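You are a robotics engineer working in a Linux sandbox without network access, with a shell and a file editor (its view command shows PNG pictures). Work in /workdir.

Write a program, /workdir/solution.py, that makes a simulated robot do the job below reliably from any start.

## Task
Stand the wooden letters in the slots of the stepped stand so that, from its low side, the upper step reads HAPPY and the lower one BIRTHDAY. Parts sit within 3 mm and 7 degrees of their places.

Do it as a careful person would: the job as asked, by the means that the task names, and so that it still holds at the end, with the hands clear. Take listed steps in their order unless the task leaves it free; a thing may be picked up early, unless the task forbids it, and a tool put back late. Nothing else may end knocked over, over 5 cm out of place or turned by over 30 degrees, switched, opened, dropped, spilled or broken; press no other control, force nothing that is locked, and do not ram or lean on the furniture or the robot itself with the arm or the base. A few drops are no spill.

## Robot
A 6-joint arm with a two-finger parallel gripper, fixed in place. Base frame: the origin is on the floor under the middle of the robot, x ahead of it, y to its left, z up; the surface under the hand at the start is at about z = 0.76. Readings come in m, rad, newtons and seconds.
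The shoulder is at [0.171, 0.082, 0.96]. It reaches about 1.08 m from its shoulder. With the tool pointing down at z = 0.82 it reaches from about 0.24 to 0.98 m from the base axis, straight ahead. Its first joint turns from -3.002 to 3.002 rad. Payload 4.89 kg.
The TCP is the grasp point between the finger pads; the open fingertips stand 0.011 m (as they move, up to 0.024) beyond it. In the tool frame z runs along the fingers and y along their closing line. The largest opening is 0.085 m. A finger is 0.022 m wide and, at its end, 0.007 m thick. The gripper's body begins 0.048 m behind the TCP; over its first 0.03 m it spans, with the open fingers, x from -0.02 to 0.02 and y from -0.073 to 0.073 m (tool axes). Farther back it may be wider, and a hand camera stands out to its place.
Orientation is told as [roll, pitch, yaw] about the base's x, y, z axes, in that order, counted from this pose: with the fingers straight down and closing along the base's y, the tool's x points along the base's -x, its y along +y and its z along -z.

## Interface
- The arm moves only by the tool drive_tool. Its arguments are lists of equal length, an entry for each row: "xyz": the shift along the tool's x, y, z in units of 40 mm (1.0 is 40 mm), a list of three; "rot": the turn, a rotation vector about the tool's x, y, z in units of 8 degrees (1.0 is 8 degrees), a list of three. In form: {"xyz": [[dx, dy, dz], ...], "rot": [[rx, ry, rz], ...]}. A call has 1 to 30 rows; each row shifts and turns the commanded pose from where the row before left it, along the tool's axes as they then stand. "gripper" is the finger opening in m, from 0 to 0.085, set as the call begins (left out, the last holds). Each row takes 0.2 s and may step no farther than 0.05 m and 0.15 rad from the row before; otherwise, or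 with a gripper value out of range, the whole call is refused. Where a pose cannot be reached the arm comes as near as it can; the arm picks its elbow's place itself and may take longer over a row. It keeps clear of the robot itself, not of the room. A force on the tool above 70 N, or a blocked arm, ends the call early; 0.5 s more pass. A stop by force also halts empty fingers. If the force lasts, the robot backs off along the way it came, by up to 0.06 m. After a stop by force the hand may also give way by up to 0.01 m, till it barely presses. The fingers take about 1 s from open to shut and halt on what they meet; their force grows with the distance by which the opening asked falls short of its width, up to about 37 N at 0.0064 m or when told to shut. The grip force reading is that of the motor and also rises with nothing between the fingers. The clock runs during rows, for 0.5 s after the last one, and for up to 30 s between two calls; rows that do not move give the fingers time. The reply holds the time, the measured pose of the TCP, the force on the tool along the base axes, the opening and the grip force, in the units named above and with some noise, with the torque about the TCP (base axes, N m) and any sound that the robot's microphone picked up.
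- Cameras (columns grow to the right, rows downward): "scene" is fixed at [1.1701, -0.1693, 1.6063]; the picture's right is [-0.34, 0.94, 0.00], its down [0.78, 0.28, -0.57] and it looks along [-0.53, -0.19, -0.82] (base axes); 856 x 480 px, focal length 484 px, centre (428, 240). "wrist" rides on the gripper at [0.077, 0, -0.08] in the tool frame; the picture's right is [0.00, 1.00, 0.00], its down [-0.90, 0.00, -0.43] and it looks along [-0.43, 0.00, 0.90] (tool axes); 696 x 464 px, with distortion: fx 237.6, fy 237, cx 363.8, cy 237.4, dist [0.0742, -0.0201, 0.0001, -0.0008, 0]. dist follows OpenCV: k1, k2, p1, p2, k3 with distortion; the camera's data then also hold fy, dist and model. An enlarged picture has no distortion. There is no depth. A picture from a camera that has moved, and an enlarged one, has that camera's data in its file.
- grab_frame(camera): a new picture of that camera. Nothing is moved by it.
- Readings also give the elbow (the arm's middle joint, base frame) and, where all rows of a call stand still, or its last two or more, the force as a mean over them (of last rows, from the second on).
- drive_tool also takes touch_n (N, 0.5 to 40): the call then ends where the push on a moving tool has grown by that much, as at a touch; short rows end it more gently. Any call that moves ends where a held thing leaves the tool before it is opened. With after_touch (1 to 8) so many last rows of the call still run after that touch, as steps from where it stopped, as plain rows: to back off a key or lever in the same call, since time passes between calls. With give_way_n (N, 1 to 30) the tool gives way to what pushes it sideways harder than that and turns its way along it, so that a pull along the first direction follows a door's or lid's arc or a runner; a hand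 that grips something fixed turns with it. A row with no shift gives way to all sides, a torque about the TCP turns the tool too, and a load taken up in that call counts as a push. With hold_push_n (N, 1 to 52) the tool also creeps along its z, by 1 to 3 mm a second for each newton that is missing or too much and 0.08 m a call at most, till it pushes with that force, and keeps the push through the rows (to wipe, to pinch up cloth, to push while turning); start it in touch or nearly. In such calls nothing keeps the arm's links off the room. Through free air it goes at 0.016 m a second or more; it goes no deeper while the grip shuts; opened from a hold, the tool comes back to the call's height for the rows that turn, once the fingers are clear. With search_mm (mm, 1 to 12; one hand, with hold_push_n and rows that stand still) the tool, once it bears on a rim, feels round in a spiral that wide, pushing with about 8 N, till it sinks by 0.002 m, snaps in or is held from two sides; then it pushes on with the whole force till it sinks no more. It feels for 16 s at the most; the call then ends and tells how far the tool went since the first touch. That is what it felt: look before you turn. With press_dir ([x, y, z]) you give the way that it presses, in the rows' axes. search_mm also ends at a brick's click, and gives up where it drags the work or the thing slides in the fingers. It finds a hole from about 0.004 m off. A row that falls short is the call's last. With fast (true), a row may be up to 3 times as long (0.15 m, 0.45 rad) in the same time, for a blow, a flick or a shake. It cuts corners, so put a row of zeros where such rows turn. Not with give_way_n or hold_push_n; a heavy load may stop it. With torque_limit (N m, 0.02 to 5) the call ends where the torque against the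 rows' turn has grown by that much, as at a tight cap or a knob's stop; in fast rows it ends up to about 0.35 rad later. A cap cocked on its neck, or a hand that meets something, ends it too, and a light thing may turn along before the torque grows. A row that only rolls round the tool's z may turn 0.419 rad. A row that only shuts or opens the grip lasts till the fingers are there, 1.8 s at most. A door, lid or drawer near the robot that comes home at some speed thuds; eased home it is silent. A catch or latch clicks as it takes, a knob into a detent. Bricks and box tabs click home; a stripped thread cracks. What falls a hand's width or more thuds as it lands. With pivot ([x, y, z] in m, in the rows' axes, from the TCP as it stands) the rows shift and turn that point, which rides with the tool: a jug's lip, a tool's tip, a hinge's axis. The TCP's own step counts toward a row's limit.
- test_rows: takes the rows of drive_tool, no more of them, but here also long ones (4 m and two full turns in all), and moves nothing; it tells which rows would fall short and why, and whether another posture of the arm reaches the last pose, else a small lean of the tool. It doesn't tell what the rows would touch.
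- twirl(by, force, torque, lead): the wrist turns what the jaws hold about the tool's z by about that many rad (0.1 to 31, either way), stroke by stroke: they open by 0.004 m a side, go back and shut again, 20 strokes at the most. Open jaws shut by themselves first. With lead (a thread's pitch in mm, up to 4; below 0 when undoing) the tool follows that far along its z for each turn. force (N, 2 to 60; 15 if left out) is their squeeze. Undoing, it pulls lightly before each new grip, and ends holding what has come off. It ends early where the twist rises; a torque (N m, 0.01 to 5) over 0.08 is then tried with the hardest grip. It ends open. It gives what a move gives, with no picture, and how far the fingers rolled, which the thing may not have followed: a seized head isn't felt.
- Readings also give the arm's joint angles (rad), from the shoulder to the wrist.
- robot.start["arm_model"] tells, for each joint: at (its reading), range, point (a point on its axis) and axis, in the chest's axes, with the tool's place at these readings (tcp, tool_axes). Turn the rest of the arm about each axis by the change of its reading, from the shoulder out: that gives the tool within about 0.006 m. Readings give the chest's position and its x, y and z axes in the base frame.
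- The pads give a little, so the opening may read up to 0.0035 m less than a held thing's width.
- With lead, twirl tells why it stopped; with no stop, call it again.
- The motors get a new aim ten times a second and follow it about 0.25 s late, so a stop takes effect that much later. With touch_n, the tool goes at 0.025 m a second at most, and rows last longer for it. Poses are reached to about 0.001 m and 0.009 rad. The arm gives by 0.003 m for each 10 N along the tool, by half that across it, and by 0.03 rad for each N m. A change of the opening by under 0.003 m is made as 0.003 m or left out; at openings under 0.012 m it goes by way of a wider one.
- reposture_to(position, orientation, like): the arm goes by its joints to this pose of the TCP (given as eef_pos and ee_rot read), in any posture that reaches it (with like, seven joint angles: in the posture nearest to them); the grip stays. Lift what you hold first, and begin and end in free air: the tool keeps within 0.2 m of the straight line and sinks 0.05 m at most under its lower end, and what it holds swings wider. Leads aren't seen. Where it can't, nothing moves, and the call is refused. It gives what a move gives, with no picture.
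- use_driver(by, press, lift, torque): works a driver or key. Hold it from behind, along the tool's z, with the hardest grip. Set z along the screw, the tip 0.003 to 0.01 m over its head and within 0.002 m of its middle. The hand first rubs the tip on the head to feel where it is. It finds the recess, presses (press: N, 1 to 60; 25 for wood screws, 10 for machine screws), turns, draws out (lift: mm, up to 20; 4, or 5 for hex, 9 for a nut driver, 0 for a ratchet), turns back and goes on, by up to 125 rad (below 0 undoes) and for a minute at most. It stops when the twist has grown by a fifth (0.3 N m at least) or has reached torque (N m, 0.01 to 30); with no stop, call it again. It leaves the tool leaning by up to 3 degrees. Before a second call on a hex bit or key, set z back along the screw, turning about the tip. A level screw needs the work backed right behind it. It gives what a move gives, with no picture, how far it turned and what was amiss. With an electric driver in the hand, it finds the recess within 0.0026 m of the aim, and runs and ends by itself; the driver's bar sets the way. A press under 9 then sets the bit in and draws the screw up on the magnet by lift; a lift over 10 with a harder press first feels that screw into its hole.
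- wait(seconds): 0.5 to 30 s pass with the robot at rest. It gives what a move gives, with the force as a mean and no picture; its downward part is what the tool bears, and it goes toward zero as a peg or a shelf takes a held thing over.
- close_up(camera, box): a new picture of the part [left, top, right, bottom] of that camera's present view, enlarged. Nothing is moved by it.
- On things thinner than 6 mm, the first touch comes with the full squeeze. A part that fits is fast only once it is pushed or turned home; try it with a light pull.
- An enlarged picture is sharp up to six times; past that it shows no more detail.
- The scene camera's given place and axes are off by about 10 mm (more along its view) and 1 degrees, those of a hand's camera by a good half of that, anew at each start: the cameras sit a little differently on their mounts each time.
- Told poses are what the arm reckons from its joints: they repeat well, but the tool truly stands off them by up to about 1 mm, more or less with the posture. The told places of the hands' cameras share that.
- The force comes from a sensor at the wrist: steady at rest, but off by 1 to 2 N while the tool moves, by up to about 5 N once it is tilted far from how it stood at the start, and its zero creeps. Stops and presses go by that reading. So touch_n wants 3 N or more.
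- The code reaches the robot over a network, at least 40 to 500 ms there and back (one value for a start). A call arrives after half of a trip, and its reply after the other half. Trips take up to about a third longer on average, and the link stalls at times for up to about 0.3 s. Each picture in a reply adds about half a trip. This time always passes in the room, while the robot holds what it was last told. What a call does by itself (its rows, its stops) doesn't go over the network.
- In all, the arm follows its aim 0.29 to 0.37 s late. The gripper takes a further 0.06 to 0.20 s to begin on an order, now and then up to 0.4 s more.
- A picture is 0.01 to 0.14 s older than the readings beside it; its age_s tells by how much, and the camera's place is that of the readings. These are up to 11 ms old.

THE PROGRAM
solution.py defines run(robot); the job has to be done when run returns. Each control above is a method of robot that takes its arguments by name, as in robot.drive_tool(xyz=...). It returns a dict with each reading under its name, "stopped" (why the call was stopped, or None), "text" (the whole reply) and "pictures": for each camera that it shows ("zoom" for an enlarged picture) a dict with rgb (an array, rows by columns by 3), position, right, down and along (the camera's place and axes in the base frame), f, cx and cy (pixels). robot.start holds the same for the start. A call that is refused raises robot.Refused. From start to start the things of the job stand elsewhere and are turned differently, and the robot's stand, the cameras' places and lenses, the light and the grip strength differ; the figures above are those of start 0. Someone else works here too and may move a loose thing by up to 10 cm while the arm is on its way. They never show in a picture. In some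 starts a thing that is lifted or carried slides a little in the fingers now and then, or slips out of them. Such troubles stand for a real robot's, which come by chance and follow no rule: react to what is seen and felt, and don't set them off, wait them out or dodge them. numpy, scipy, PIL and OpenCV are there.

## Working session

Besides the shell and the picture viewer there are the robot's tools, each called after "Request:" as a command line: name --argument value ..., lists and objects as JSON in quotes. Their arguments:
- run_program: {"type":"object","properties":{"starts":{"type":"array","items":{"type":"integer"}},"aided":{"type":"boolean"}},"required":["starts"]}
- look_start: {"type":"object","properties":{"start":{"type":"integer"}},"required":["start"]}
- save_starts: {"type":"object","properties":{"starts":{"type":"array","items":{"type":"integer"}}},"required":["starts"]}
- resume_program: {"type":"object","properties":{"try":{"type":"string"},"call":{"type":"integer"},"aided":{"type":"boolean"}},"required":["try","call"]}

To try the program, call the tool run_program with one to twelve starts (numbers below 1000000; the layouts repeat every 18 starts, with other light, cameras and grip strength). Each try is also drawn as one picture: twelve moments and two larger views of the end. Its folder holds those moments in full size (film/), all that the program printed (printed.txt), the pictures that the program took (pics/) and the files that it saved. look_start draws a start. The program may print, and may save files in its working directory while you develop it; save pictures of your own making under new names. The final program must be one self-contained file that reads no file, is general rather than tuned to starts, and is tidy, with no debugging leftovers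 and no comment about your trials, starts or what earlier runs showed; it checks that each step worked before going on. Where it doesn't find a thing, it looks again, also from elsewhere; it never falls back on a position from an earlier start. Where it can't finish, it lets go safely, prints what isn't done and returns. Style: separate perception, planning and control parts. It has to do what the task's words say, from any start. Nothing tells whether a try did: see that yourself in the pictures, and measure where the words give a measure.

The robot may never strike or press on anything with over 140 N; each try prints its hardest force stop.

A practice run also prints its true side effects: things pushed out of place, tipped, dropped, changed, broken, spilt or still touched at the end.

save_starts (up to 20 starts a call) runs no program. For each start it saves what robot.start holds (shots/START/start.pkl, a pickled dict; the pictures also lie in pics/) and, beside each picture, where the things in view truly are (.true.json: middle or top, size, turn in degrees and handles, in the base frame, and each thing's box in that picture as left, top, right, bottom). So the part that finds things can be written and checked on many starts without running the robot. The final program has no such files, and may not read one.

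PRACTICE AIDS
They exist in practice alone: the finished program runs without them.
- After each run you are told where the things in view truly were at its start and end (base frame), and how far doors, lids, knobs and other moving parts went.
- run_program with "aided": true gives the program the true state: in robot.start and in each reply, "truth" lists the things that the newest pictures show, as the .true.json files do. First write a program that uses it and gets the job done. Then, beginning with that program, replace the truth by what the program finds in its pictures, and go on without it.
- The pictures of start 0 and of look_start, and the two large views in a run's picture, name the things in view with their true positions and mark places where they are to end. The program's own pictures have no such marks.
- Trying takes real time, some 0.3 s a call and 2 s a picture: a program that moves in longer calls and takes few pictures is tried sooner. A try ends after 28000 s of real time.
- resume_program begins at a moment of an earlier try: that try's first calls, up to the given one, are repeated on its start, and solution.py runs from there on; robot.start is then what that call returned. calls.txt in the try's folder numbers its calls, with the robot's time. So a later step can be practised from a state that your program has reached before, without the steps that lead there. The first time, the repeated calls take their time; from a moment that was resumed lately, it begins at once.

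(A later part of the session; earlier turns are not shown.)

```bash
cd /workdir; d=$(ls -d runs/* | tail -1); wc -l $d/log.txt; grep -v "refine . 1 [0-9][0-9][0-9]\? \|refine . 1 1[0-9][0-9][0-9] " $d/log.txt | cut -c1-150 | head -120
```

```text
898 runs/010_start29/log.txt
52 calibrated 13 [ 0.7064 -0.2183  0.7587] -132.63 [0.64 0.76 0.83]
52 find standing_sightings missing [] []
52 MOVE Y slot 15 tilt 0 cost 0.7 [ 0.543 -0.107  0.789]
92   refine Y 1 4623 0.84 0.3 -0.1 -0.0 | -0.0 0.0 -0.3
102   held Y 0.76 0.1 -0.6 -0.2 | -0.1 0.4 -0.0
105 >> Setback: the arm was stopped: stopped in row 10: the held thing left the tool; the commanded pose is now the measured one.
130   stand 0.81 0.2 -0.1 0.4 | 0.0 0.0 0.0
130   refine I 2 769 0.84 -0.3 -0.6 -0.0 | -0.0 0.0 -1.0
130   refine B 2 1229 0.76 -0.0 -0.5 -0.1 | -0.0 -0.0 -0.1
130   refine B 2 1229 0.54 0.4 0.8 -0.0 | 0.0 0.0 -0.7
130   refine T 4 1646 0.74 -0.0 -0.3 0.1 | 0.0 0.0 -0.7
130   refine A 2 955 0.79 0.4 -0.5 0.1 | -0.0 0.0 -1.0
130   refine R 4 1797 0.73 0.0 0.2 0.6 | 0.0 -0.0 -0.4
130   refine R 4 1797 0.38 0.3 -0.2 0.4 | -0.0 0.0 -0.8
130   refine P 4 1783 0.73 -0.1 0.2 0.3 | -0.0 -0.0 0.2
130   refine P 4 1783 0.44 0.3 -0.2 0.5 | 0.0 0.0 -0.3
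130   refine P 4 1957 0.67 0.0 0.1 0.3 | -0.0 -0.0 0.1
130   refine P 4 1957 0.45 0.1 -0.3 0.2 | 0.0 0.0 0.0
130   refine H 4 1543 0.7 0.1 0.1 0.2 | -0.0 -0.0 0.3
130 find standing_sightings missing [] []
130 MOVE Y slot 15 tilt 0 cost 0.7 [ 0.556 -0.178  0.79 ]
149   stand 0.81 0.2 -0.0 0.1 | 0.0 -0.0 -0.0
149   refine Y 1 4621 0.9 -0.1 0.4 -0.0 | -0.0 -0.0 -0.4
159   held Y 0.77 -0.4 0.2 -0.7 | -0.1 -0.2 0.0
163   held Y 0.83 -0.0 -0.1 -0.2 | -0.2 0.1 0.0
163   stand 0.88 -0.1 -0.4 0.1 | -0.0 -0.0 -0.0
171   lower 20 -> 20.6 -0.4 -0.2 20.6 | -0.2 0.2 -0.1
171   held Y 0.89 0.4 0.4 0.7 | -0.1 0.1 -0.0
171   stand 0.88 0.2 -0.0 0.1 | -0.0 -0.0 -0.0
176   lower -2 -> 0.2 -0.2 0.6 0.2 | -0.1 -0.1 -0.1
180   stand 0.89 0.0 -0.1 0.0 | -0.0 0.0 0.0
180   refine Y 1 3563 0.95 0.3 -0.4 -0.2 | -0.0 0.1 -0.0
180 MOVE B slot 15 tilt 0 cost 0.8 [ 0.411 -0.364  0.79 ]
193   refine B 1 4607 0.83 0.0 0.4 0.0 | 0.0 -0.0 -0.1
203   held B 0.75 -0.3 -0.5 0.4 | 0.1 -0.2 0.0
209   held B 0.87 -0.3 0.2 -1.8 | -0.0 -0.6 0.0
209   stand 0.89 -0.1 -0.4 0.0 | 0.0 0.0 -0.1
221   lower 20 -> 21.0 -1.0 -0.2 21.0 | 0.2 0.1 -0.1
221   held B 0.84 0.0 0.0 -0.2 | -0.1 -0.0 0.0
226   lower -2 -> 1.0 -0.5 -0.1 1.0 | -0.4 -0.2 -0.0
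230   stand 0.88 -0.1 0.0 0.1 | 0.0 0.0 0.0
230   refine B 1 3559 0.95 0.1 -0.2 0.2 | 0.5 0.1 -0.2
230 MOVE A slot 15 tilt 0 cost 1.0 [0.74  0.017 0.79 ]
248   refine A 1 4619 0.87 0.0 0.3 0.0 | -0.0 0.0 0.5
262   held A 0.79 0.7 -0.3 -0.8 | -0.0 1.0 -0.0
267   held A 0.84 -0.1 -0.3 0.7 | 0.0 -0.7 -0.0
267   stand 0.83 -0.7 1.1 0.1 | -0.0 0.0 0.0
282   lower 20 -> 19.0 0.3 -0.5 19.0 | -0.2 0.1 -0.1
282   held A 0.74 -4.0 0.4 14.0 | 0.0 -23.5 0.0
282 >> Setback: the A sits too badly in the fingers.
286   held A 0.8 -2.1 -0.4 -15.0 | -0.1 23.9 -0.0
301   lower 15 -> 14.2 0.7 -0.2 14.2 | -0.1 0.2 0.0
301   held A 0.81 -0.3 0.4 0.5 | -0.0 -0.5 0.0
306   lower -3 -> -0.2 -0.3 0.8 -0.2 | 0.1 0.2 0.0
310   refine A 1 4624 0.84 -0.6 0.7 0.0 | -0.0 0.0 -0.0
332   stand 0.8 0.7 0.0 -0.0 | -0.0 0.0 0.0
332   refine B 2 842 0.8 0.8 -1.2 1.6 | 0.1 0.3 -1.5
332   refine B 2 842 0.64 1.2 0.5 -0.2 | -0.4 1.0 -3.3
332   refine T 4 1554 0.73 -0.1 0.3 -0.1 | 0.0 0.0 0.6
332   refine A 4 1899 0.77 -0.1 0.3 -0.0 | -0.0 -0.0 -0.2
332   refine R 4 1865 0.72 0.1 0.0 -0.4 | 0.0 -0.0 -0.1
332   refine R 4 1865 0.4 0.1 -0.1 -0.1 | -0.0 0.0 0.1
332   refine P 4 1750 0.68 0.1 -0.4 -0.3 | -0.0 -0.0 0.1
332   refine P 4 1750 0.45 0.1 0.3 -0.0 | 0.0 0.0 0.8
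332   refine P 4 1762 0.68 -0.2 -0.1 -0.2 | -0.0 -0.0 0.0
332   refine P 4 1762 0.45 0.2 -0.1 -0.0 | -0.0 0.0 0.7
332   refine H 4 1704 0.66 0.2 -0.1 -0.3 | -0.0 -0.0 -0.5
332   refine D 4 1761 0.63 -0.2 -0.1 0.0 | -0.0 0.0 0.2
332   refine D 4 1761 0.54 0.9 0.3 -0.1 | 0.0 0.0 0.6
332   refine Y 4 1854 0.74 0.2 0.5 0.2 | 0.1 -0.1 -0.2
332 MOVE A slot 15 tilt 0 cost 1.0 [0.886 0.081 0.79 ]
349   refine A 1 4622 0.9 0.4 0.3 0.0 | 0.0 -0.0 0.0
359   held A 0.84 0.4 0.1 -0.5 | 0.0 0.8 0.0
365   held A 0.74 -5.0 -0.1 7.6 | -0.1 -4.6 0.0
365   stand 0.83 -0.6 -0.1 0.1 | -0.0 -0.0 -0.1
379   lower 20 -> 19.8 -1.0 0.1 19.8 | 0.1 0.5 0.3
379   held A 0.76 1.5 -0.2 -1.2 | -0.0 -21.5 -0.0
388   lower -2 -> 12.8 -0.0 -0.3 12.7 | 0.0 -0.3 0.1
388   held A 0.74 -1.7 -0.3 -2.8 | 0.0 5.9 0.0
397   SEARCH [ 9.2  1.3 -1. ] 
398   held A 0.88 2.5 0.2 -4.0 | 0.1 20.0 -0.0
407   lower -2 -> 9.7 0.1 0.5 9.7 | -0.0 0.2 -0.0
407   held A 0.61 -3.6 -0.1 2.5 | 0.0 -19.3 0.0
416   SEARCH [-3.9 -0.7 -9. ]  it sank and bears again, or is held from t
417   held A 0.78 3.4 0.3 5.3 | -0.0 -12.8 0.0
417 >> Setback: the A sits too badly in the fingers.
422   held A 0.7 -4.3 -0.1 -3.1 | 0.0 12.0 -0.0
438   lower 15 -> 13.4 0.3 0.4 13.4 | -0.2 -0.2 -0.2
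438   held A 0.8 2.4 0.1 -4.9 | 0.0 20.3 -0.0
446   lower -3 -> -0.1 0.4 -0.7 -0.1 | -0.1 0.1 -0.2
450   refine A 1 4615 0.88 0.1 -0.5 0.0 | 0.0 0.0 -0.3
473   stand 0.8 1.1 -0.1 -0.0 | -0.0 0.0 -0.0
473   refine B 2 840 0.81 0.6 -1.0 1.4 | 0.3 0.5 -1.5
473   refine B 2 840 0.65 0.8 0.5 -0.0 | -0.3 1.2 -3.9
473   refine T 4 1557 0.73 0.1 0.0 -0.0 | -0.0 0.0 0.2
473   refine A 4 1893 0.77 0.1 -0.0 0.1 | 0.0 -0.0 0.1
473   refine R 4 1863 0.73 0.1 -0.0 0.1 | -0.0 -0.0 0.0
473   refine R 4 1863 0.4 0.3 0.0 0.1 | 0.0 0.0 0.1
473   refine P 4 1725 0.69 -0.1 0.2 0.1 | 0.0 -0.0 0.3
473   refine P 4 1725 0.53 0.1 -0.4 0.3 | -0.0 0.0 -0.0
473   refine P 4 1761 0.65 0.2 0.1 -0.0 | -0.0 0.0 0.1
473   refine P 4 1761 0.45 -0.1 -0.4 0.1 | 0.0 0.0 0.6
473   refine H 4 1695 0.67 0.0 -0.1 -0.1 | -0.0 0.0 -0.2
473   refine D 4 1770 0.6 -0.1 0.0 0.0 | 0.0 0.0 0.5
473   refine D 4 1770 0.5 0.5 0.1 -0.1 | -0.0 0.0 1.1
473   refine Y 4 1843 0.74 0.1 -0.1 0.0 | 0.1 -0.0 -0.2
473 MOVE I slot 15 tilt 0 cost 1.3 [ 0.891 -0.005  0.79 ]
488   refine I 1 4638 0.84 0.7 0.9 -0.1 | 0.0 0.0 0.6
498   held I 0.58 -0.2 0.4 -0.2 | -0.0 0.3 0.0
504   held I 0.8 -0.9 0.2 -0.6 | 0.0 -0.7 0.0
504   stand 0.81 0.2 -0.8 0.1 | -0.0 0.0 -0.0
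519   lower 20 -> 19.1 -0.6 -0.1 19.1 | -0.2 -0.0 0.2
519   held I 0.75 0.4 -0.2 0.7 | 0.0 -0.1 0.0
528   lower -2 -> 0.1 -0.3 0.4 0.1 | 0.1 0.1 0.1
532   stand 0.89 -0.1 0.1 0.2 | -0.0 0.0 0.1
532   refine I 1 3553 0.86 0.0 -0.1 -0.2 | -0.1 -0.1 0.2
532 MOVE H slot 15 tilt 10 cost 1.3 [ 0.977 -0.012  0.79 ]
548   refine H 1 4632 0.91 0.4 0.4 -0.1 | 0.0 0.0 0.1
558   held H 0.87 0.1 -0.3 -0.3 | 0.1 0.9 0.0
564   held H 0.83 -0.1 0.1 0.0 | 0.0 -0.2 0.0
```

```bash
cd /workdir && ls && wc -l src/* && cat src/10_head.py src/15_world.py
```

```text
dev
pics
runs
shots
solution.py
src
start0
view
  292 src/10_head.py
   76 src/15_world.py
  257 src/20_view.py
   90 src/25_stand.py
  164 src/35_letters.py
   64 src/40_clutter.py
   58 src/50_kin.py
  275 src/55_plan.py
  100 src/70_arm.py
  332 src/80_job.py
 1708 total
"""Stand the wooden letters in the stepped stand so that it reads HAPPY over BIRTHDAY.

The file has five parts: shapes, perception, planning, control, and the job that joins them.
Lengths are metres and poses are 4x4 matrices in the base frame unless a name says otherwise.
"""
from dataclasses import dataclass, field
from functools import cached_property, lru_cache
from itertools import product

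import cv2
import numpy as np
from scipy import ndimage
from scipy.optimize import least_squares
from scipy.spatial import cKDTree
from scipy.spatial.transform import Rotation

MM = 0.001
DEG = np.pi / 180
UP = np.array([0.0, 0.0, 1.0])
TABLE_Z = 0.76


# ======================================================================================
# Shapes: poses, the letters, the stand and the hand
# ======================================================================================

def make_pose(rotation=None, position=(0, 0, 0)):
    pose = np.eye(4)
    if rotation is not None:
        pose[:3, :3] = rotation
    pose[:3, 3] = position
    return pose


def turn(vector):
    return Rotation.from_rotvec(vector).as_matrix()


def turn_vector(rotation):
    return Rotation.from_matrix(rotation).as_rotvec()


def flat_pose(x, y, z, yaw):
    return make_pose(turn(UP * yaw), (x, y, z))


def yaw_of(pose):
    return np.arctan2(pose[1, 0], pose[0, 0])


def inverse(pose):
    return make_pose(pose[:3, :3].T, -pose[:3, 3] @ pose[:3, :3])


def apply(pose, points):
    return np.asarray(points) @ pose[:3, :3].T + pose[:3, 3]


def shifted(pose, offset):
    return make_pose(pose[:3, :3], pose[:3, 3] + offset)


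def raised(pose, height):
    return shifted(pose, UP * height)


def unit(vectors):
    return vectors / np.maximum(np.linalg.norm(vectors, axis=-1, keepdims=True), 1e-12)


def pose_gap(a, b):
    """Distance and angle between two poses."""
    return np.linalg.norm(a[:3, 3] - b[:3, 3]), np.linalg.norm(turn_vector(a[:3, :3].T @ b[:3, :3]))


@dataclass
class Box:
    pose: np.ndarray
    half: np.ndarray

    @staticmethod
    def between(low_mm, high_mm):
        low, high = np.array(low_mm) * MM, np.array(high_mm) * MM
        return Box(make_pose(position=(low + high) / 2), abs(high - low) / 2)

    def placed(self, pose):
        return Box(pose @ self.pose, self.half)

    def grown(self, margin):
        return Box(self.pose, self.half + margin)

    def corners(self):
        return apply(self.pose, np.array(list(product((-1, 1), repeat=3))) * self.half)

    def skin(self, spacing):
        """Points that cover the surface."""
        ticks = [np.linspace(-1, 1, int(np.ceil(2 * h / spacing)) + 1) for h in self.half]
        grid = np.stack(np.meshgrid(*ticks), -1).reshape(-1, 3)
        return apply(self.pose, grid[abs(grid).max(1) > 0.999] * self.half)

    def hides(self, points, eye):
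        """Which of the points cannot be seen from the eye because of this box."""
        back = inverse(self.pose)
        start = apply(back, points)
        ray = apply(back, eye) - start + 1e-12
        a, b = (-self.half - start) / ray, (self.half - start) / ray
        return np.minimum(np.maximum(a, b).min(1), 1) > np.maximum(np.minimum(a, b).max(1), 0)


def along_line(a, b, spacing):
    """Points spread over a straight edge, clear of its ends, and the edge's direction at each."""
    a, b = np.array(a, float), np.array(b, float)
    count = max(1, round(np.linalg.norm(b - a) / spacing))
    share = (np.arange(count)[:, None] + 0.5) / count
    return a + share * (b - a), np.tile(unit(b - a), (count, 1))


def arc(x, z, radius, first, last):
    angles = np.linspace(first, last, round(abs(last - first) / 15) + 1) * DEG
    return list(zip(x + radius * np.cos(angles), z + radius * np.sin(angles)))


def mirrored(right_half):
    return right_half + [(-x, z) for x, z in reversed(right_half)]


# A letter's frame: origin under the middle of its foot, z up, x to the right as it is read from -y.
# Outlines are in mm; the first loop runs counter-clockwise, holes run clockwise.
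WIDTH, THICKNESS, FOOT, HEIGHT = 35 * MM, 15 * MM, 13.8 * MM, 61.6 * MM
LETTER_BOX = Box.between((-17.5, -7.5, 0), (17.5, 7.5, 61.6))
LETTER_MIDDLE = UP * HEIGHT / 2
BOWL_HOLE = [(-7.6, 53.1), *arc(0.7, 46.3, 6.8, 90, -90), (-7.6, 39.5)]
OUTLINES = {
    "H": [mirrored([(7.6, 33.8), (7.6, 13.8), (17.5, 13.8), (17.5, 61.6), (7.6, 61.6), (7.6, 42.2)])],
    "A": [mirrored([(5.4, 22.7), (7.4, 13.8), (17.5, 13.8), (5.6, 61.6)]), [(-3.3, 32), (0, 46.6), (3.3, 32)]],
    "P": [[(-17.5, 13.8), (-7.6, 13.8), (-7.6, 31), *arc(2.2, 46.3, 15.3, -90, 90), (-17.5, 61.6)], BOWL_HOLE],
    "Y": [[(0, 43.7), (-6.6, 61.6), (-17.3, 61.6), (-4.9, 33.5), (-4.9, 13.8),
           (4.9, 13.8), (4.9, 33.5), (17.3, 61.6), (6.6, 61.6)]],
    "B": [[(-17.5, 13.8), *arc(3.3, 28, 14.2, -90, 45), (12, 39.8), *arc(2.4, 48.5, 13.1, -30, 90), (-17.5, 61.6)],
          [(-7.6, 53.3), *arc(0.8, 48.4, 4.9, 90, -90), (-7.6, 43.5)],
          [(-7.6, 33.8), *arc(1.9, 28.2, 5.6, 90, -90), (-7.6, 22.6)]],
    "I": [mirrored([(12.4, 13.8), (12.4, 21.4), (4.9, 21.4), (4.9, 54.1), (12.4, 54.1), (12.4, 61.6)])],
    "R": [[(-17.5, 13.8), (-7.6, 13.8), (-7.6, 31), (-1.6, 31), (6.4, 13.8), (17.5, 13.8), (8.5, 32.4),
           *arc(2.2, 46.3, 15.3, -45, 90), (-17.5, 61.6)], BOWL_HOLE],
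    "T": [mirrored([(4.9, 13.8), (4.9, 52.9), (17.5, 52.9), (17.5, 61.6)])],
    "D": [[(-17.5, 13.8), *arc(1, 30.3, 16.5, -90, 0), *arc(1, 45.1, 16.5, 0, 90), (-17.5, 61.6)],
          [(-7.6, 53.1), *arc(0.5, 46.1, 7, 90, 0), *arc(0.5, 29.2, 7, 0, -90), (-7.6, 22.2)]],
}
FOOT_OUTLINE = [(-17.5, 0.6), (17.5, 0.6), (17.5, 13.8), (-17.5, 13.8)]
SYMMETRIC = "HAYIT"
HALF_TURN = make_pose(turn(UP * np.pi))


class LetterShape:
    """A glyph on its foot, as a prism: its edges, its painted surface, and what of them an eye sees."""
    CELL = 0.25 * MM
    CORNER = np.array([-20, -2]) * MM
    middle = LETTER_MIDDLE

    def __init__(self, glyph):
        self.glyph = glyph
        self.loops = [np.array(loop) * MM for loop in OUTLINES[glyph]]
        foot = np.array(FOOT_OUTLINE) * MM
        section = self._raster(self.loops) | self._raster([foot])
        self.core = cv2.erode(section, np.ones((5, 5), np.uint8)) > 0
        pieces = [piece for loop in self.loops + [foot] for piece in self._edges_of(loop, loop is foot)]
        self.points, self.tangents, self.before, self.after, self.sharp = map(np.concatenate, zip(*pieces))
        self.paint = self._paint_points()

    def _raster(self, loops):
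        image = np.zeros((266, 160), np.uint8)
        cv2.fillPoly(image, [np.int32(((loop - self.CORNER) / self.CELL - 0.5) * 16) for loop in loops], 1, shift=4)
        return image

    @staticmethod
    def _edges_of(loop, is_foot):
        """Yields points and directions of edges, the normals of the sides that meet there, and if they crease."""
        def piece(a, b, before, after, sharp):
            points, tangents = along_line(a, b, 2.5 * MM)
            return (points, tangents, *(np.tile(n, (len(points), 1)) for n in (before, after)),
                    np.full(len(points), sharp))

        def outward(a, b):
            return unit(np.array([b[1] - a[1], 0, a[0] - b[0]]))

        half = THICKNESS / 2
        for previous, here, following in zip(np.roll(loop, 1, 0), loop, np.roll(loop, -1, 0)):
            before, after = outward(previous, here), outward(here, following)
            on_foot = not is_foot and abs(here[1] - FOOT) < 0.1 * MM
            if not (on_foot and abs(following[1] - FOOT) < 0.1 * MM):
                for y in (-half, half):
                    yield piece((here[0], y, here[1]), (following[0], y, following[1]), after, after, True)
            if not (on_foot and abs(here[0]) > WIDTH / 2 - 0.1 * MM):
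                yield piece((here[0], -half, here[1]), (here[0], half, here[1]), before, after, before @ after < 0.85)

    def _paint_points(self):
        inside = cv2.erode(self._raster(self.loops), np.ones((11, 11), np.uint8))[6::16, 2::16]
        face = (np.argwhere(inside)[:, ::-1] * 16 + (2, 6)) * self.CELL + self.CORNER
        points = [np.insert(face, 1, y, 1) for y in (-THICKNESS / 2, THICKNESS / 2)]
        rim = self.points[(self.points[:, 1] == THICKNESS / 2) & (self.points[:, 2] > FOOT + 2 * MM)][::2]
        return np.vstack(points + [rim * (1, share, 1) for share in (-0.6, 0, 0.6)])

    def sees(self, points, eye):
        ray = unit(eye - points)
        exit_y = np.sign(ray[:, 1]) * THICKNESS / 2
        length = np.clip((exit_y - points[:, 1]) / (ray[:, 1] + 1e-12), 0, 70 * MM)
        steps = length[:, None, None] * np.linspace(0.15, 1, 18)[:, None] ** 2
        cells = np.int32((points[:, None, ::2] + steps * ray[:, None, ::2] - self.CORNER) / self.CELL)
        return ~self.core[cells[..., 1].clip(0, 265), cells[..., 0].clip(0, 159)].any(1)

    def edges(self, eye):
        ray = eye - self.points
        grazed = (ray * self.before).sum(1) * (ray * self.after).sum(1) < 0
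        chosen = np.flatnonzero(self.sharp | grazed)
        chosen = chosen[self.sees(self.points[chosen], eye)]
        return self.points[chosen], self.tangents[chosen]


SHAPES = {glyph: LetterShape(glyph) for glyph in OUTLINES}


# The stand's frame: origin on the table under its middle, x to the right as it is read, low side at -y.
SLOT_PITCH, SLOT_DEPTH, SLOT_RIM = 44 * MM, 12 * MM, np.array([19, 9, 0]) * MM
STAND_BOXES = [Box.between((-186, -44, 0), (186, 44, 29)), Box.between((-120, 8, 0), (120, 44, 72))]


@dataclass(eq=False)
class Slot:
    glyph: str
    upper: bool
    mouth: np.ndarray

    def seat(self, stand):
        """The pose of a letter that stands in this slot."""
        return stand @ make_pose(position=self.mouth - UP * SLOT_DEPTH)


SLOTS = [Slot(glyph, upper, np.array([(i - (len(word) - 1) / 2) * SLOT_PITCH, y * MM, z * MM]))
         for word, upper, y, z in (("BIRTHDAY", False, -24, 29), ("HAPPY", True, 26, 72))
         for i, glyph in enumerate(word)]


class StandShape:
    """The edges of the two step tops and of the slot rims."""
    middle = UP * 36 * MM

    def __init__(self):
        bevel = np.array([0.3, 0.3, 0]) * MM
        tops = [(box.pose[:3, 3] + UP * box.half[2], box.half - bevel, 5 * MM) for box in STAND_BOXES]
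        pieces = []
        for centre, half, inset in tops + [(slot.mouth, SLOT_RIM, 2 * MM) for slot in SLOTS]:
            for axis, side in product((0, 1), (-1, 1)):
                reach, middle = np.zeros(3), centre.copy()
                reach[axis] = half[axis] - inset
                middle[1 - axis] += side * half[1 - axis]
                pieces.append(along_line(middle - reach, middle + reach, (3.5 if axis else 6) * MM))
        self.points, self.tangents = map(np.concatenate, zip(*pieces))
        self.step = STAND_BOXES[1].grown(np.array([1, 1, -1]) * MM)

    def edges(self, eye):
        seen = ~self.step.hides(self.points, eye)
        return self.points[seen], self.tangents[seen]


STAND = StandShape()

# The hand in the tool frame.
TOOL_DOWN = np.diag([-1.0, 1.0, -1.0])
MAX_OPENING = 0.085
PAD_HALF_WIDTH = 11 * MM
HAND_BODY = [Box.between((-20, -30, -62), (20, 30, -47)), Box.between((-31, -42, -100), (31, 42, -62)),
             Box.between((-40, -25, -190), (40, 25, -85)), Box.between((-25, -40, -190), (25, 40, -85)),
             Box.between((-61, -19, -122), (-35, 19, -79)), Box.between((-44, -44, -300), (44, 44, -190))]
CAMERA_BODY = [Box.between((60, -16, -118), (101, 16, -73)), Box.between((35, -8, -126), (65, 8, -100))]


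def fingertip_reach(opening):
    """How far the fingertips stand beyond the TCP; they swing on a link as they open."""
    link, knuckle = 57 * MM, 5 * MM
    return np.sqrt(link ** 2 - (opening / 2 - knuckle) ** 2) - 32.5 * MM


def finger_boxes(opening):
    tip, face = fingertip_reach(opening) / MM, opening / 2 / MM
    widest = 60 + 0.32 * face
    parts = [((-11, face, tip - 9), (11, face + 8, tip)), ((-11, face, tip - 38), (11, face + 13, tip - 9)),
             ((-20, face, tip - 50), (20, face + 18, tip - 35)),
             ((-15, face, tip - 58), (15, face + 31, tip - 40)),
             ((-20, min(face, 14), tip - 76), (20, (face + 31 + widest) / 2 + 3, tip - 54)),
             ((-20, 25, tip - 104), (20, widest, tip - 72))]
    return [Box.between(np.multiply(low, (1, side, 1)), np.multiply(high, (1, side, 1)))
            for low, high in parts for side in (-1, 1)]


@dataclass(eq=False)
class Letter:
    glyph: str
    pose: np.ndarray
    slot: Slot = None
    setbacks: int = 0
    parkings: int = 0

    @property
    def shape(self):
        return SHAPES[self.glyph]

    @property
    def box(self):
        return LETTER_BOX.placed(self.pose)

    @property
    def middle(self):
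        return apply(self.pose, LETTER_MIDDLE)

    @property
    def upright(self):
        return self.pose[2, 2] > np.cos(6 * DEG)


@dataclass
class World:
    """What is known of the table: the stand's pose, the letters, other things as points, and the table's outline."""
    stand: np.ndarray
    letters: list = field(default_factory=list)
    clutter: cKDTree = None
    outline: np.ndarray = None

    @property
    def table_z(self):
        return self.stand[2, 3]

    def stand_boxes(self):
        return [box.placed(self.stand) for box in STAND_BOXES]

    def boxes(self, without=None):
        return self.stand_boxes() + [letter.box for letter in self.letters if letter is not without]

    def loose(self):
        return [letter for letter in self.letters if letter.slot is None]

    def missing(self):
        """The glyphs of the letters that have not been found."""
        glyphs = [slot.glyph for slot in SLOTS]
        for letter in self.letters:
            glyphs.remove(letter.glyph)
        return glyphs

    def open_slots(self):
        return [slot for slot in SLOTS if all(letter.slot is not slot for letter in self.letters)]

    def note_seat(self, letter):
        """Notes the slot that a letter sits in, if it is one of its own and it reads the right way round."""
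        letter.slot = None
        for slot, seat in self.seats(letter.glyph, self.open_slots()):
            apart = np.linalg.norm(apply(seat, LETTER_MIDDLE) - letter.middle)
            if apart < 3.5 * MM and pose_gap(seat, letter.pose)[1] < 6 * DEG:
                letter.slot, letter.pose = slot, seat

    def seats(self, glyph, slots):
        """Each of these slots that is meant for the glyph, with each pose in which it reads right there."""
        ways = [np.eye(4), HALF_TURN] if glyph in SYMMETRIC else [np.eye(4)]
        return [(slot, slot.seat(self.stand) @ way) for slot in slots if slot.glyph == glyph for way in ways]

    def move_stand(self, pose):
        for letter in self.letters:
            if letter.slot is not None:
                letter.pose = pose @ inverse(self.stand) @ letter.pose
        self.stand = pose
```

```bash
cd /workdir && cat src/20_view.py src/25_stand.py
```

```text
# ======================================================================================
# Perception
# ======================================================================================

TABLE_RGB = np.array([190.0, 125.0, 60.0])
# Each surface as it looks from lit to shaded where the table looks like TABLE_RGB: (spread, share, colours).
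PALETTE = {
    "H": (0.065, 1, "aa5b52 9a3830 711c11 6a260d 561404 470905"),
    "A": (0.045, 1, "e1b44c c8a030 c18b1c a97903 9f710a 754408 744501"),
    "P": (0.045, 1, "6b7abb 3a519e 2a3a78 42354a 282947"),
    "Y": (0.060, 1, "699052 365f27 494417 303b11 19390f 322a06"),
    "B": (0.045, 1, "e78666 e06940 d05020 b74c20 90370c 8b2d05"),
    "I": (0.045, 1, "668f88 467d79 625d47 29605c 2e4137"),
    "R": (0.040, 1, "ea91a3 d76d87 93424e 8e4738 6b2929"),
    "T": (0.040, 1, "9f7db5 885da7 6c408b 542d42 37181c"),
    "D": (0.028, 1, "f0e8dc d0c3b4 b0a490 97816c 846349 504338"),
    "table": (0.028, 8, "e0b8a0 c79a7a b98153 ba7c42 be7c33 c88a30 b77223 a0612e 9d5b21 8e4e12 70400e"),
    "dark": (0.045, 2, "6b5549 624634 432815 2d1c11 321904 1c0d05"),
}
SURFACES = list(PALETTE)


def tone(rgb):
    """Hue and saturation as two numbers, and a little of the brightness as a third."""
    root = np.sqrt(np.asarray(rgb, np.float32) / np.float32(TABLE_RGB) + 0.03)
    red, green, blue = np.moveaxis(root / root.mean(-1, keepdims=True), -1, 0)
    return np.stack([1.3 * (red - green), 0.6 * (blue - green), 0.25 * np.log(root.mean(-1))], -1)


def grid(*ticks):
    return np.stack(np.meshgrid(*ticks, indexing="ij"), -1)


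@lru_cache
def surface_odds():
    """For each surface and each of 64 x 64 x 64 colours, the chance (0 to 255) that the colour shows it."""
    tones, densities = tone(grid(*[np.arange(2, 256, 4)] * 3).reshape(-1, 3)), []
    for spread, share, colours in PALETTE.values():
        known = tone([list(bytes.fromhex(colour)) for colour in colours.split()])
        nearness = [np.exp(-0.5 * ((tones - shade) ** 2).sum(1) / spread ** 2) for shade in known]
        densities.append(share * np.mean(nearness, 0) / spread ** 2)
    return np.uint8(255 * np.array(densities) / (np.sum(densities, 0) + 0.3))


@dataclass
class Mount:
    """How a camera truly sits, in the frame that the robot tells for it, and how the table looks to it."""
    offset: np.ndarray = field(default_factory=lambda: np.eye(4))
    table_rgb: np.ndarray = field(default_factory=TABLE_RGB.copy)


def told_camera(picture):
    axes = np.column_stack([picture["right"], picture["down"], picture["along"]])
    return make_pose(Rotation.from_matrix(axes).as_matrix(), picture["position"])


def sample(image, pixels):
    pixels = np.float32(pixels)
    return cv2.remap(image, pixels[..., 0], pixels[..., 1], cv2.INTER_LINEAR, borderMode=cv2.BORDER_REPLICATE)


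class View:
    """An undistorted picture with its camera, and the parts of the robot that may be in the way."""

    def __init__(self, picture, mount, in_the_way=()):
        self.rgb = np.asarray(picture["rgb"], np.uint8)
        self.size = np.array(self.rgb.shape[1::-1])
        self.focal = picture["f"]
        self.centre = np.array([picture["cx"], picture["cy"]]) - 0.5
        self.told, self.mount, self.in_the_way = told_camera(picture), mount, list(in_the_way)
        self.smooth = cv2.GaussianBlur(np.float32(self.rgb), (0, 0), 0.8)
        self.level = float(np.percentile(self.smooth[::4, ::4].max(2), 75)) + 1

    @property
    def camera(self):
        return self.told @ self.mount.offset

    @property
    def eye(self):
        return self.camera[:3, 3]

    def pixels(self, in_camera):
        return in_camera[..., :2] / np.maximum(in_camera[..., 2:], 1e-3) * self.focal + self.centre

    def project(self, points):
        return self.pixels(apply(inverse(self.camera), points))

    def scale_at(self, point):
        """Pixels per metre."""
        return self.focal / max(apply(inverse(self.camera), point)[2], 1e-3)

    def inside(self, pixels, margin=3):
        return ((pixels >= margin) & (pixels <= self.size - 1 - margin)).all(-1)

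    def shows(self, points, others=()):
        seen = self.inside(self.project(points))
        for box in self.in_the_way + list(others):
            seen &= ~box.hides(points, self.eye)
        return seen

    def cover(self, boxes):
        """The mask of the pixels that these boxes take up."""
        mask = np.zeros(self.rgb.shape[:2], np.uint8)
        for box in boxes:
            outline = self.project(box.corners()).clip(-1e4, 1e4)
            cv2.fillConvexPoly(mask, cv2.convexHull(np.int32(outline.round())), 1)
        return mask > 0

    def edges_of(self, shape, pose, others=()):
        """The visible edge points of a shape: in its own frame, as pixels, and their normals in the picture."""
        points, tangents = shape.edges(apply(inverse(pose), self.eye))
        seen = self.shows(apply(pose, points), others)
        points, tangents = points[seen], tangents[seen]
        pixels = self.project(apply(pose, points))
        run = self.project(apply(pose, points + tangents * MM)) - pixels
        long = np.linalg.norm(run, axis=1) > 0.2 * MM * self.scale_at(apply(pose, shape.middle))
        return points[long], pixels[long], unit(run[long, ::-1] * (-1, 1))

    @cached_property
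    def colours(self):
        """Each pixel's place in surface_odds, with the light's colour and the exposure taken out."""
        rgb = self.smooth * np.float32(TABLE_RGB / self.mount.table_rgb)
        coarse = rgb[::4, ::4]
        wood = np.linalg.norm(tone(coarse)[..., :2], axis=2) < 0.07
        gain = TABLE_RGB.sum() / np.percentile(coarse[wood].sum(1), 55) if wood.mean() > 0.05 else 1.0
        return np.int32(np.clip(rgb * np.clip(gain, 0.6, 1.6), 0, 255) / 4) @ np.int32([4096, 64, 1])

    def chance_of(self, surface, pixels):
        cells = np.int32(np.clip(pixels + 0.5, 0, self.size - 1))
        return surface_odds()[SURFACES.index(surface)][self.colours[cells[..., 1], cells[..., 0]]] / np.float32(255)

    def clear_at(self, pixels, boxes=()):
        """Which pixels lie in the picture and are taken up neither by the robot nor by the boxes."""
        cells = np.int32(np.clip(pixels + 0.5, 0, self.size - 1))
        return self.inside(pixels) & ~self.cover(self.in_the_way + list(boxes))[cells[..., 1], cells[..., 0]]

    @cached_property
    def edge_maps(self):
        """For each of eight directions, how much more of an edge lies at a pixel than round about it."""
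        dx, dy = (cv2.Sobel(self.smooth, cv2.CV_32F, *order, scale=1 / 8) / self.level for order in ((1, 0), (0, 1)))
        xx, xy, yy = ((a * b).sum(2) for a, b in ((dx, dx), (dx, dy), (dy, dy)))
        strength, angle = xx + yy, np.arctan2(2 * xy, xx - yy)
        clear = strength / (strength + 0.025 ** 2)
        maps = []
        for direction in np.arange(8) * np.pi / 4:
            fitting = clear * np.clip(np.cos(angle - direction), 0, 1) ** 3
            near = cv2.GaussianBlur(cv2.dilate(np.float32(fitting), np.ones((2, 2))), (0, 0), 0.8)
            near = (near + near[np.r_[1:len(near), -1]][:, np.r_[1:near.shape[1], -1]]) / 2
            maps.append(np.int8(120 * (near - 0.7 * cv2.blur(near, (15, 15)))))
        return np.stack(maps)

    def edge_scores(self, pixels, normals):
        """Looks up the edge maps; what lies outside the picture scores nothing."""
        direction = np.int32(np.round(np.arctan2(normals[..., 1], normals[..., 0]) * 8 / np.pi)) % 8
        cells = np.int32(np.clip(pixels + 0.5, 0, self.size - 1))
        return self.edge_maps[direction, cells[..., 1], cells[..., 0]] * self.inside(pixels) / 120

    def nearest_edges(self, pixels, normals, reach):
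        """For each pixel, the offset along its normal to the likeliest edge, and how clear that edge is (0 to 1)."""
        offsets = np.arange(-2 * reach - 1.5, 2 * reach + 1.6, 0.5)
        line = pixels[:, None] + offsets[:, None] * normals[:, None]
        beside = normals[:, None, ::-1] * (-1, 1)
        profile = sum(sample(self.smooth, line + k * beside) for k in (-1.5, 0, 1.5)) / 3
        slope = np.linalg.norm(profile[:, 2:] - profile[:, :-2], axis=2) / self.level
        before, here, after, offsets = slope[:, :-2], slope[:, 1:-1], slope[:, 2:], offsets[2:-2]
        clear = here ** 2 / (here ** 2 + 0.03 ** 2) * ((here >= before) & (here > after))
        best = (clear * here ** 0.3 * np.exp(-0.5 * (offsets / reach) ** 2)).argmax(1)
        before, here, after, clear = (a[np.arange(len(best)), best] for a in (before, here, after, clear))
        return offsets[best] + np.clip(0.25 * (before - after) / np.minimum(before - 2 * here + after, -1e-6), -1, 1), clear


ON_TABLE = np.array([0.02, 0.02, 0.0003, 0.002, 0.002, 0.3])


def nudged(pose, middle, step, axes=np.eye(3)):
    """The pose after a shift and a turn about a point of the thing, both given along these axes."""
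    rotation = turn(axes @ step[3:6]) @ pose[:3, :3]
    return make_pose(rotation, apply(pose, middle) + axes @ step[:3] - rotation @ middle)


def align(shape, pose, views, spread, reaches_mm, others=(), axes=np.eye(3), mount_spread=None):
    """Fits a shape's edges to those of the pictures. The spread tells how far the pose may be off in shift and
    turn. With a mount_spread, the mount that the views share is corrected as well."""
    spread = np.array(spread) if mount_spread is None else np.r_[spread, mount_spread]
    mounts = [view.mount.offset for view in views]
    step = np.zeros(len(spread))

    def mount_at(index, step):
        return mounts[index] if mount_spread is None else mounts[index] @ make_pose(turn(step[9:]), step[6:9])

    def projected(matches, step):
        moved = nudged(pose, shape.middle, step, axes)
        return np.concatenate([
            (views[i].pixels(apply(inverse(views[i].told @ mount_at(i, step)) @ moved, points)) * normals).sum(1)
            for i, points, normals, *_ in matches])

    for reach_mm in reaches_mm:
        matches, moved = [], nudged(pose, shape.middle, step, axes)
        for i, view in enumerate(views):
            points, pixels, normals = view.edges_of(shape, moved, others)
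            if len(points) >= 10:
                reach = max(1.0, reach_mm * MM * view.scale_at(apply(moved, points.mean(0))))
                offsets, clear = view.nearest_edges(pixels, normals, reach)
                matches.append((i, points, normals, (pixels * normals).sum(1) + offsets, clear,
                                np.full(len(points), reach / 2)))
        if not matches:
            break
        target, clear, width = (np.concatenate([match[k] for match in matches]) for k in (3, 4, 5))
        here = projected(matches, step)
        slopes = np.column_stack([(projected(matches, step + 1e-5 * e) - here) / 1e-5 for e in np.eye(len(step))])
        change = np.zeros(len(step))
        for _ in range(4):
            misses = (target - here - slopes @ change) / width
            weights = clear / (1 + misses ** 2) / (3 * width) ** 2
            change = np.linalg.solve(slopes.T @ (slopes * weights[:, None]) + np.diag(spread ** -2),
                                     slopes.T @ (weights * (target - here)) - step / spread ** 2)
        step += change
        for i, view in enumerate(views):
            view.mount.offset = mount_at(i, step)
    return nudged(pose, shape.middle, step, axes)


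def edge_support(shape, pose, views, others=(), tolerance_mm=0.5):
    """The share of the shape's visible edges that the pictures bear out."""
    found, count = 0.0, 0
    for view in views:
        points, pixels, normals = view.edges_of(shape, pose, others)
        if len(points):
            reach = max(0.8, tolerance_mm * MM * view.scale_at(apply(pose, points.mean(0))))
            offsets, clear = view.nearest_edges(pixels, normals, reach)
            found += (clear * np.exp(-0.5 * (offsets / reach) ** 2)).sum()
            count += len(points)
    return found / max(count, 30)


def shifts_within(reach, step, heights=(0.0,)):
    ticks = np.arange(-round(reach / step), round(reach / step) + 1) * step
    shifts = grid(ticks, ticks, heights).reshape(-1, 3)
    return shifts[np.linalg.norm(shifts[:, :2], axis=1) < reach + step / 2]


def shifted_pixels(view, points, shifts):
    """The pixels of the points under each shift, as an array of shifts by points."""
    back = inverse(view.camera)
    return view.pixels(np.float32(apply(back, points)) + np.float32(shifts @ back[:3, :3].T)[:, None])


def edge_fit(shape, pose, shifts, views, others=()):
    """How well the shape's edges meet those of the pictures under each shift."""
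    total, count = np.zeros(len(shifts)), 0
    for view in views:
        points, _, normals = view.edges_of(shape, pose, others)
        total += view.edge_scores(shifted_pixels(view, apply(pose, points), shifts), normals).sum(1)
        count += len(points)
    return total / max(count, 30)


def peaks(scores, spacing, count):
    """Indices of the highest local maxima."""
    found = np.argwhere((scores == ndimage.maximum_filter(scores, spacing)) & (scores > scores.min()))
    return found[np.argsort(-scores[tuple(found.T)])[:count]]


def dark_bars(view, count=3):
    """Poses at which the picture has a dark bar of the stand's size with brighter table on all four sides."""
    cell = 6 * MM
    ticks = np.arange(-1.3, 1.3, cell)
    plane = grid(ticks, ticks, [TABLE_Z + 0.04])[:, :, 0]
    pixels = view.project(plane)
    red = np.log(sample(view.smooth[..., 0], pixels) + 10)
    known = view.clear_at(pixels) & (abs(np.linalg.norm(plane[..., :2], axis=2) - 0.75) < 0.55)
    middle, found = (len(ticks) - 1) / 2, []
    for yaw in np.arange(0, 180, 4):
        rotation = cv2.getRotationMatrix2D((middle, middle), -float(yaw), 1)
        value, weight = (cv2.warpAffine(np.float32(a), rotation, red.shape) for a in (red * known, known))

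        def mean(length, width, along=0, across=0, unknown=np.nan):
            size = (round(width / cell), round(length / cell))
            share = cv2.blur(weight, size)
            means = np.where(share > 0.5, cv2.blur(value, size) / (share + 1e-6), unknown)
            return np.roll(means, (round(along / cell), round(across / cell)), (0, 1))

        inner = np.max([mean(0.11, 0.065, along, unknown=9) for along in (-0.115, 0, 0.115)], 0)
        sides = np.minimum(mean(0.3, 0.03, 0, 0.085, 0), mean(0.3, 0.03, 0, -0.085, 0))
        ends = np.minimum(mean(0.03, 0.07, 0.22, 0, 4.5), mean(0.03, 0.07, -0.22, 0, 4.5))
        contrast = np.minimum(sides - inner, 0.8) + np.minimum(ends - inner, 0.8) + 0.2 * (sides + ends - 2 * inner)
        for index in peaks(contrast, 21, count):
            spot = turn(UP * yaw * DEG) @ np.append((index - middle) * cell, 0) + ticks.mean()
            found.append((contrast[tuple(index)], flat_pose(*spot[:2], TABLE_Z, yaw * DEG)))
    chosen = []
    for _, pose in sorted(found, key=lambda bar: -bar[0]):
        if all(pose_gap(pose, other)[0] > 0.06 for other in chosen):
            chosen.append(pose)
    return chosen[:count]


def search_stand(views, guess, reach, turns_deg, spread=ON_TABLE, others=()):
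    """The stand's best pose near a guess, and how well the pictures bear it out."""
    shifts, tries = shifts_within(reach, 3 * MM), []
    for angle in turns_deg:
        pose = guess @ flat_pose(0, 0, 0, angle * DEG)
        fit = edge_fit(STAND, pose, shifts, views, others)
        tries.append((fit.max(), shifted(pose, shifts[fit.argmax()])))
    poses = [align(STAND, pose, views, spread, (3, 2, 1.5, 1, 0.7, 0.5), others)
             for _, pose in sorted(tries, key=lambda entry: -entry[0])[:3]]
    return max(((pose, edge_support(STAND, pose, views, others)) for pose in poses), key=lambda entry: entry[1])


UNCALIBRATED = np.array([0.02, 0.02, 0.01, 0.015, 0.015, 0.3])


def find_stand(view):
    """Looks for the stand anywhere in one picture."""
    turns = [side + angle for side in (0, 180) for angle in np.arange(-7.5, 8, 1.5)]
    return max((search_stand([view], bar, 0.033, turns, UNCALIBRATED) for bar in dark_bars(view)),
               key=lambda entry: entry[1], default=(None, 0.0))


def calibrate(views, guess):
    """Finds how the hand's camera sits from views of the stand taken all round. Returns the stand's pose."""
    corners = np.vstack([box.corners() for box in STAND_BOXES])
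    sightings = []
    for view in views:
        pose, support = search_stand([view], guess, 0.036, np.arange(-4.5, 5, 1.5), UNCALIBRATED)
        sightings.append(view.project(apply(pose, corners)) if support > 0.45 else None)
    spread = np.array([0.05, 0.05, 0.002, 0.001, 0.001, 0.1] + [0.006] * 3 + [0.01] * 3)

    def misses(step):
        views[0].mount.offset = make_pose(turn(step[9:]), step[6:9])
        points = apply(nudged(guess, STAND.middle, step), corners)
        return np.concatenate([step / spread] + [(view.project(points) - seen).ravel()
                                                 for view, seen in zip(views, sightings) if seen is not None])

    step = least_squares(misses, np.zeros(12), x_scale=spread, loss="soft_l1").x
    misses(step)
    return align(STAND, nudged(guess, STAND.middle, step), views, spread[:6], (2, 1.5, 1, 0.7, 0.5, 0.5),
                 mount_spread=spread[6:])


def table_colour(views, stand):
    """The colour that the table round the stand has in these pictures."""
    points = apply(stand, grid(np.arange(-0.3, 0.3, 0.008), np.arange(-0.14, 0.1, 0.008), [0]).reshape(-1, 3))
    boxes = [box.grown(0.015).placed(stand) for box in STAND_BOXES]
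    colours = [sample(view.smooth, view.project(points)[None])[0][view.shows(points, boxes)] for view in views]
    return np.median(np.vstack(colours), 0)
```

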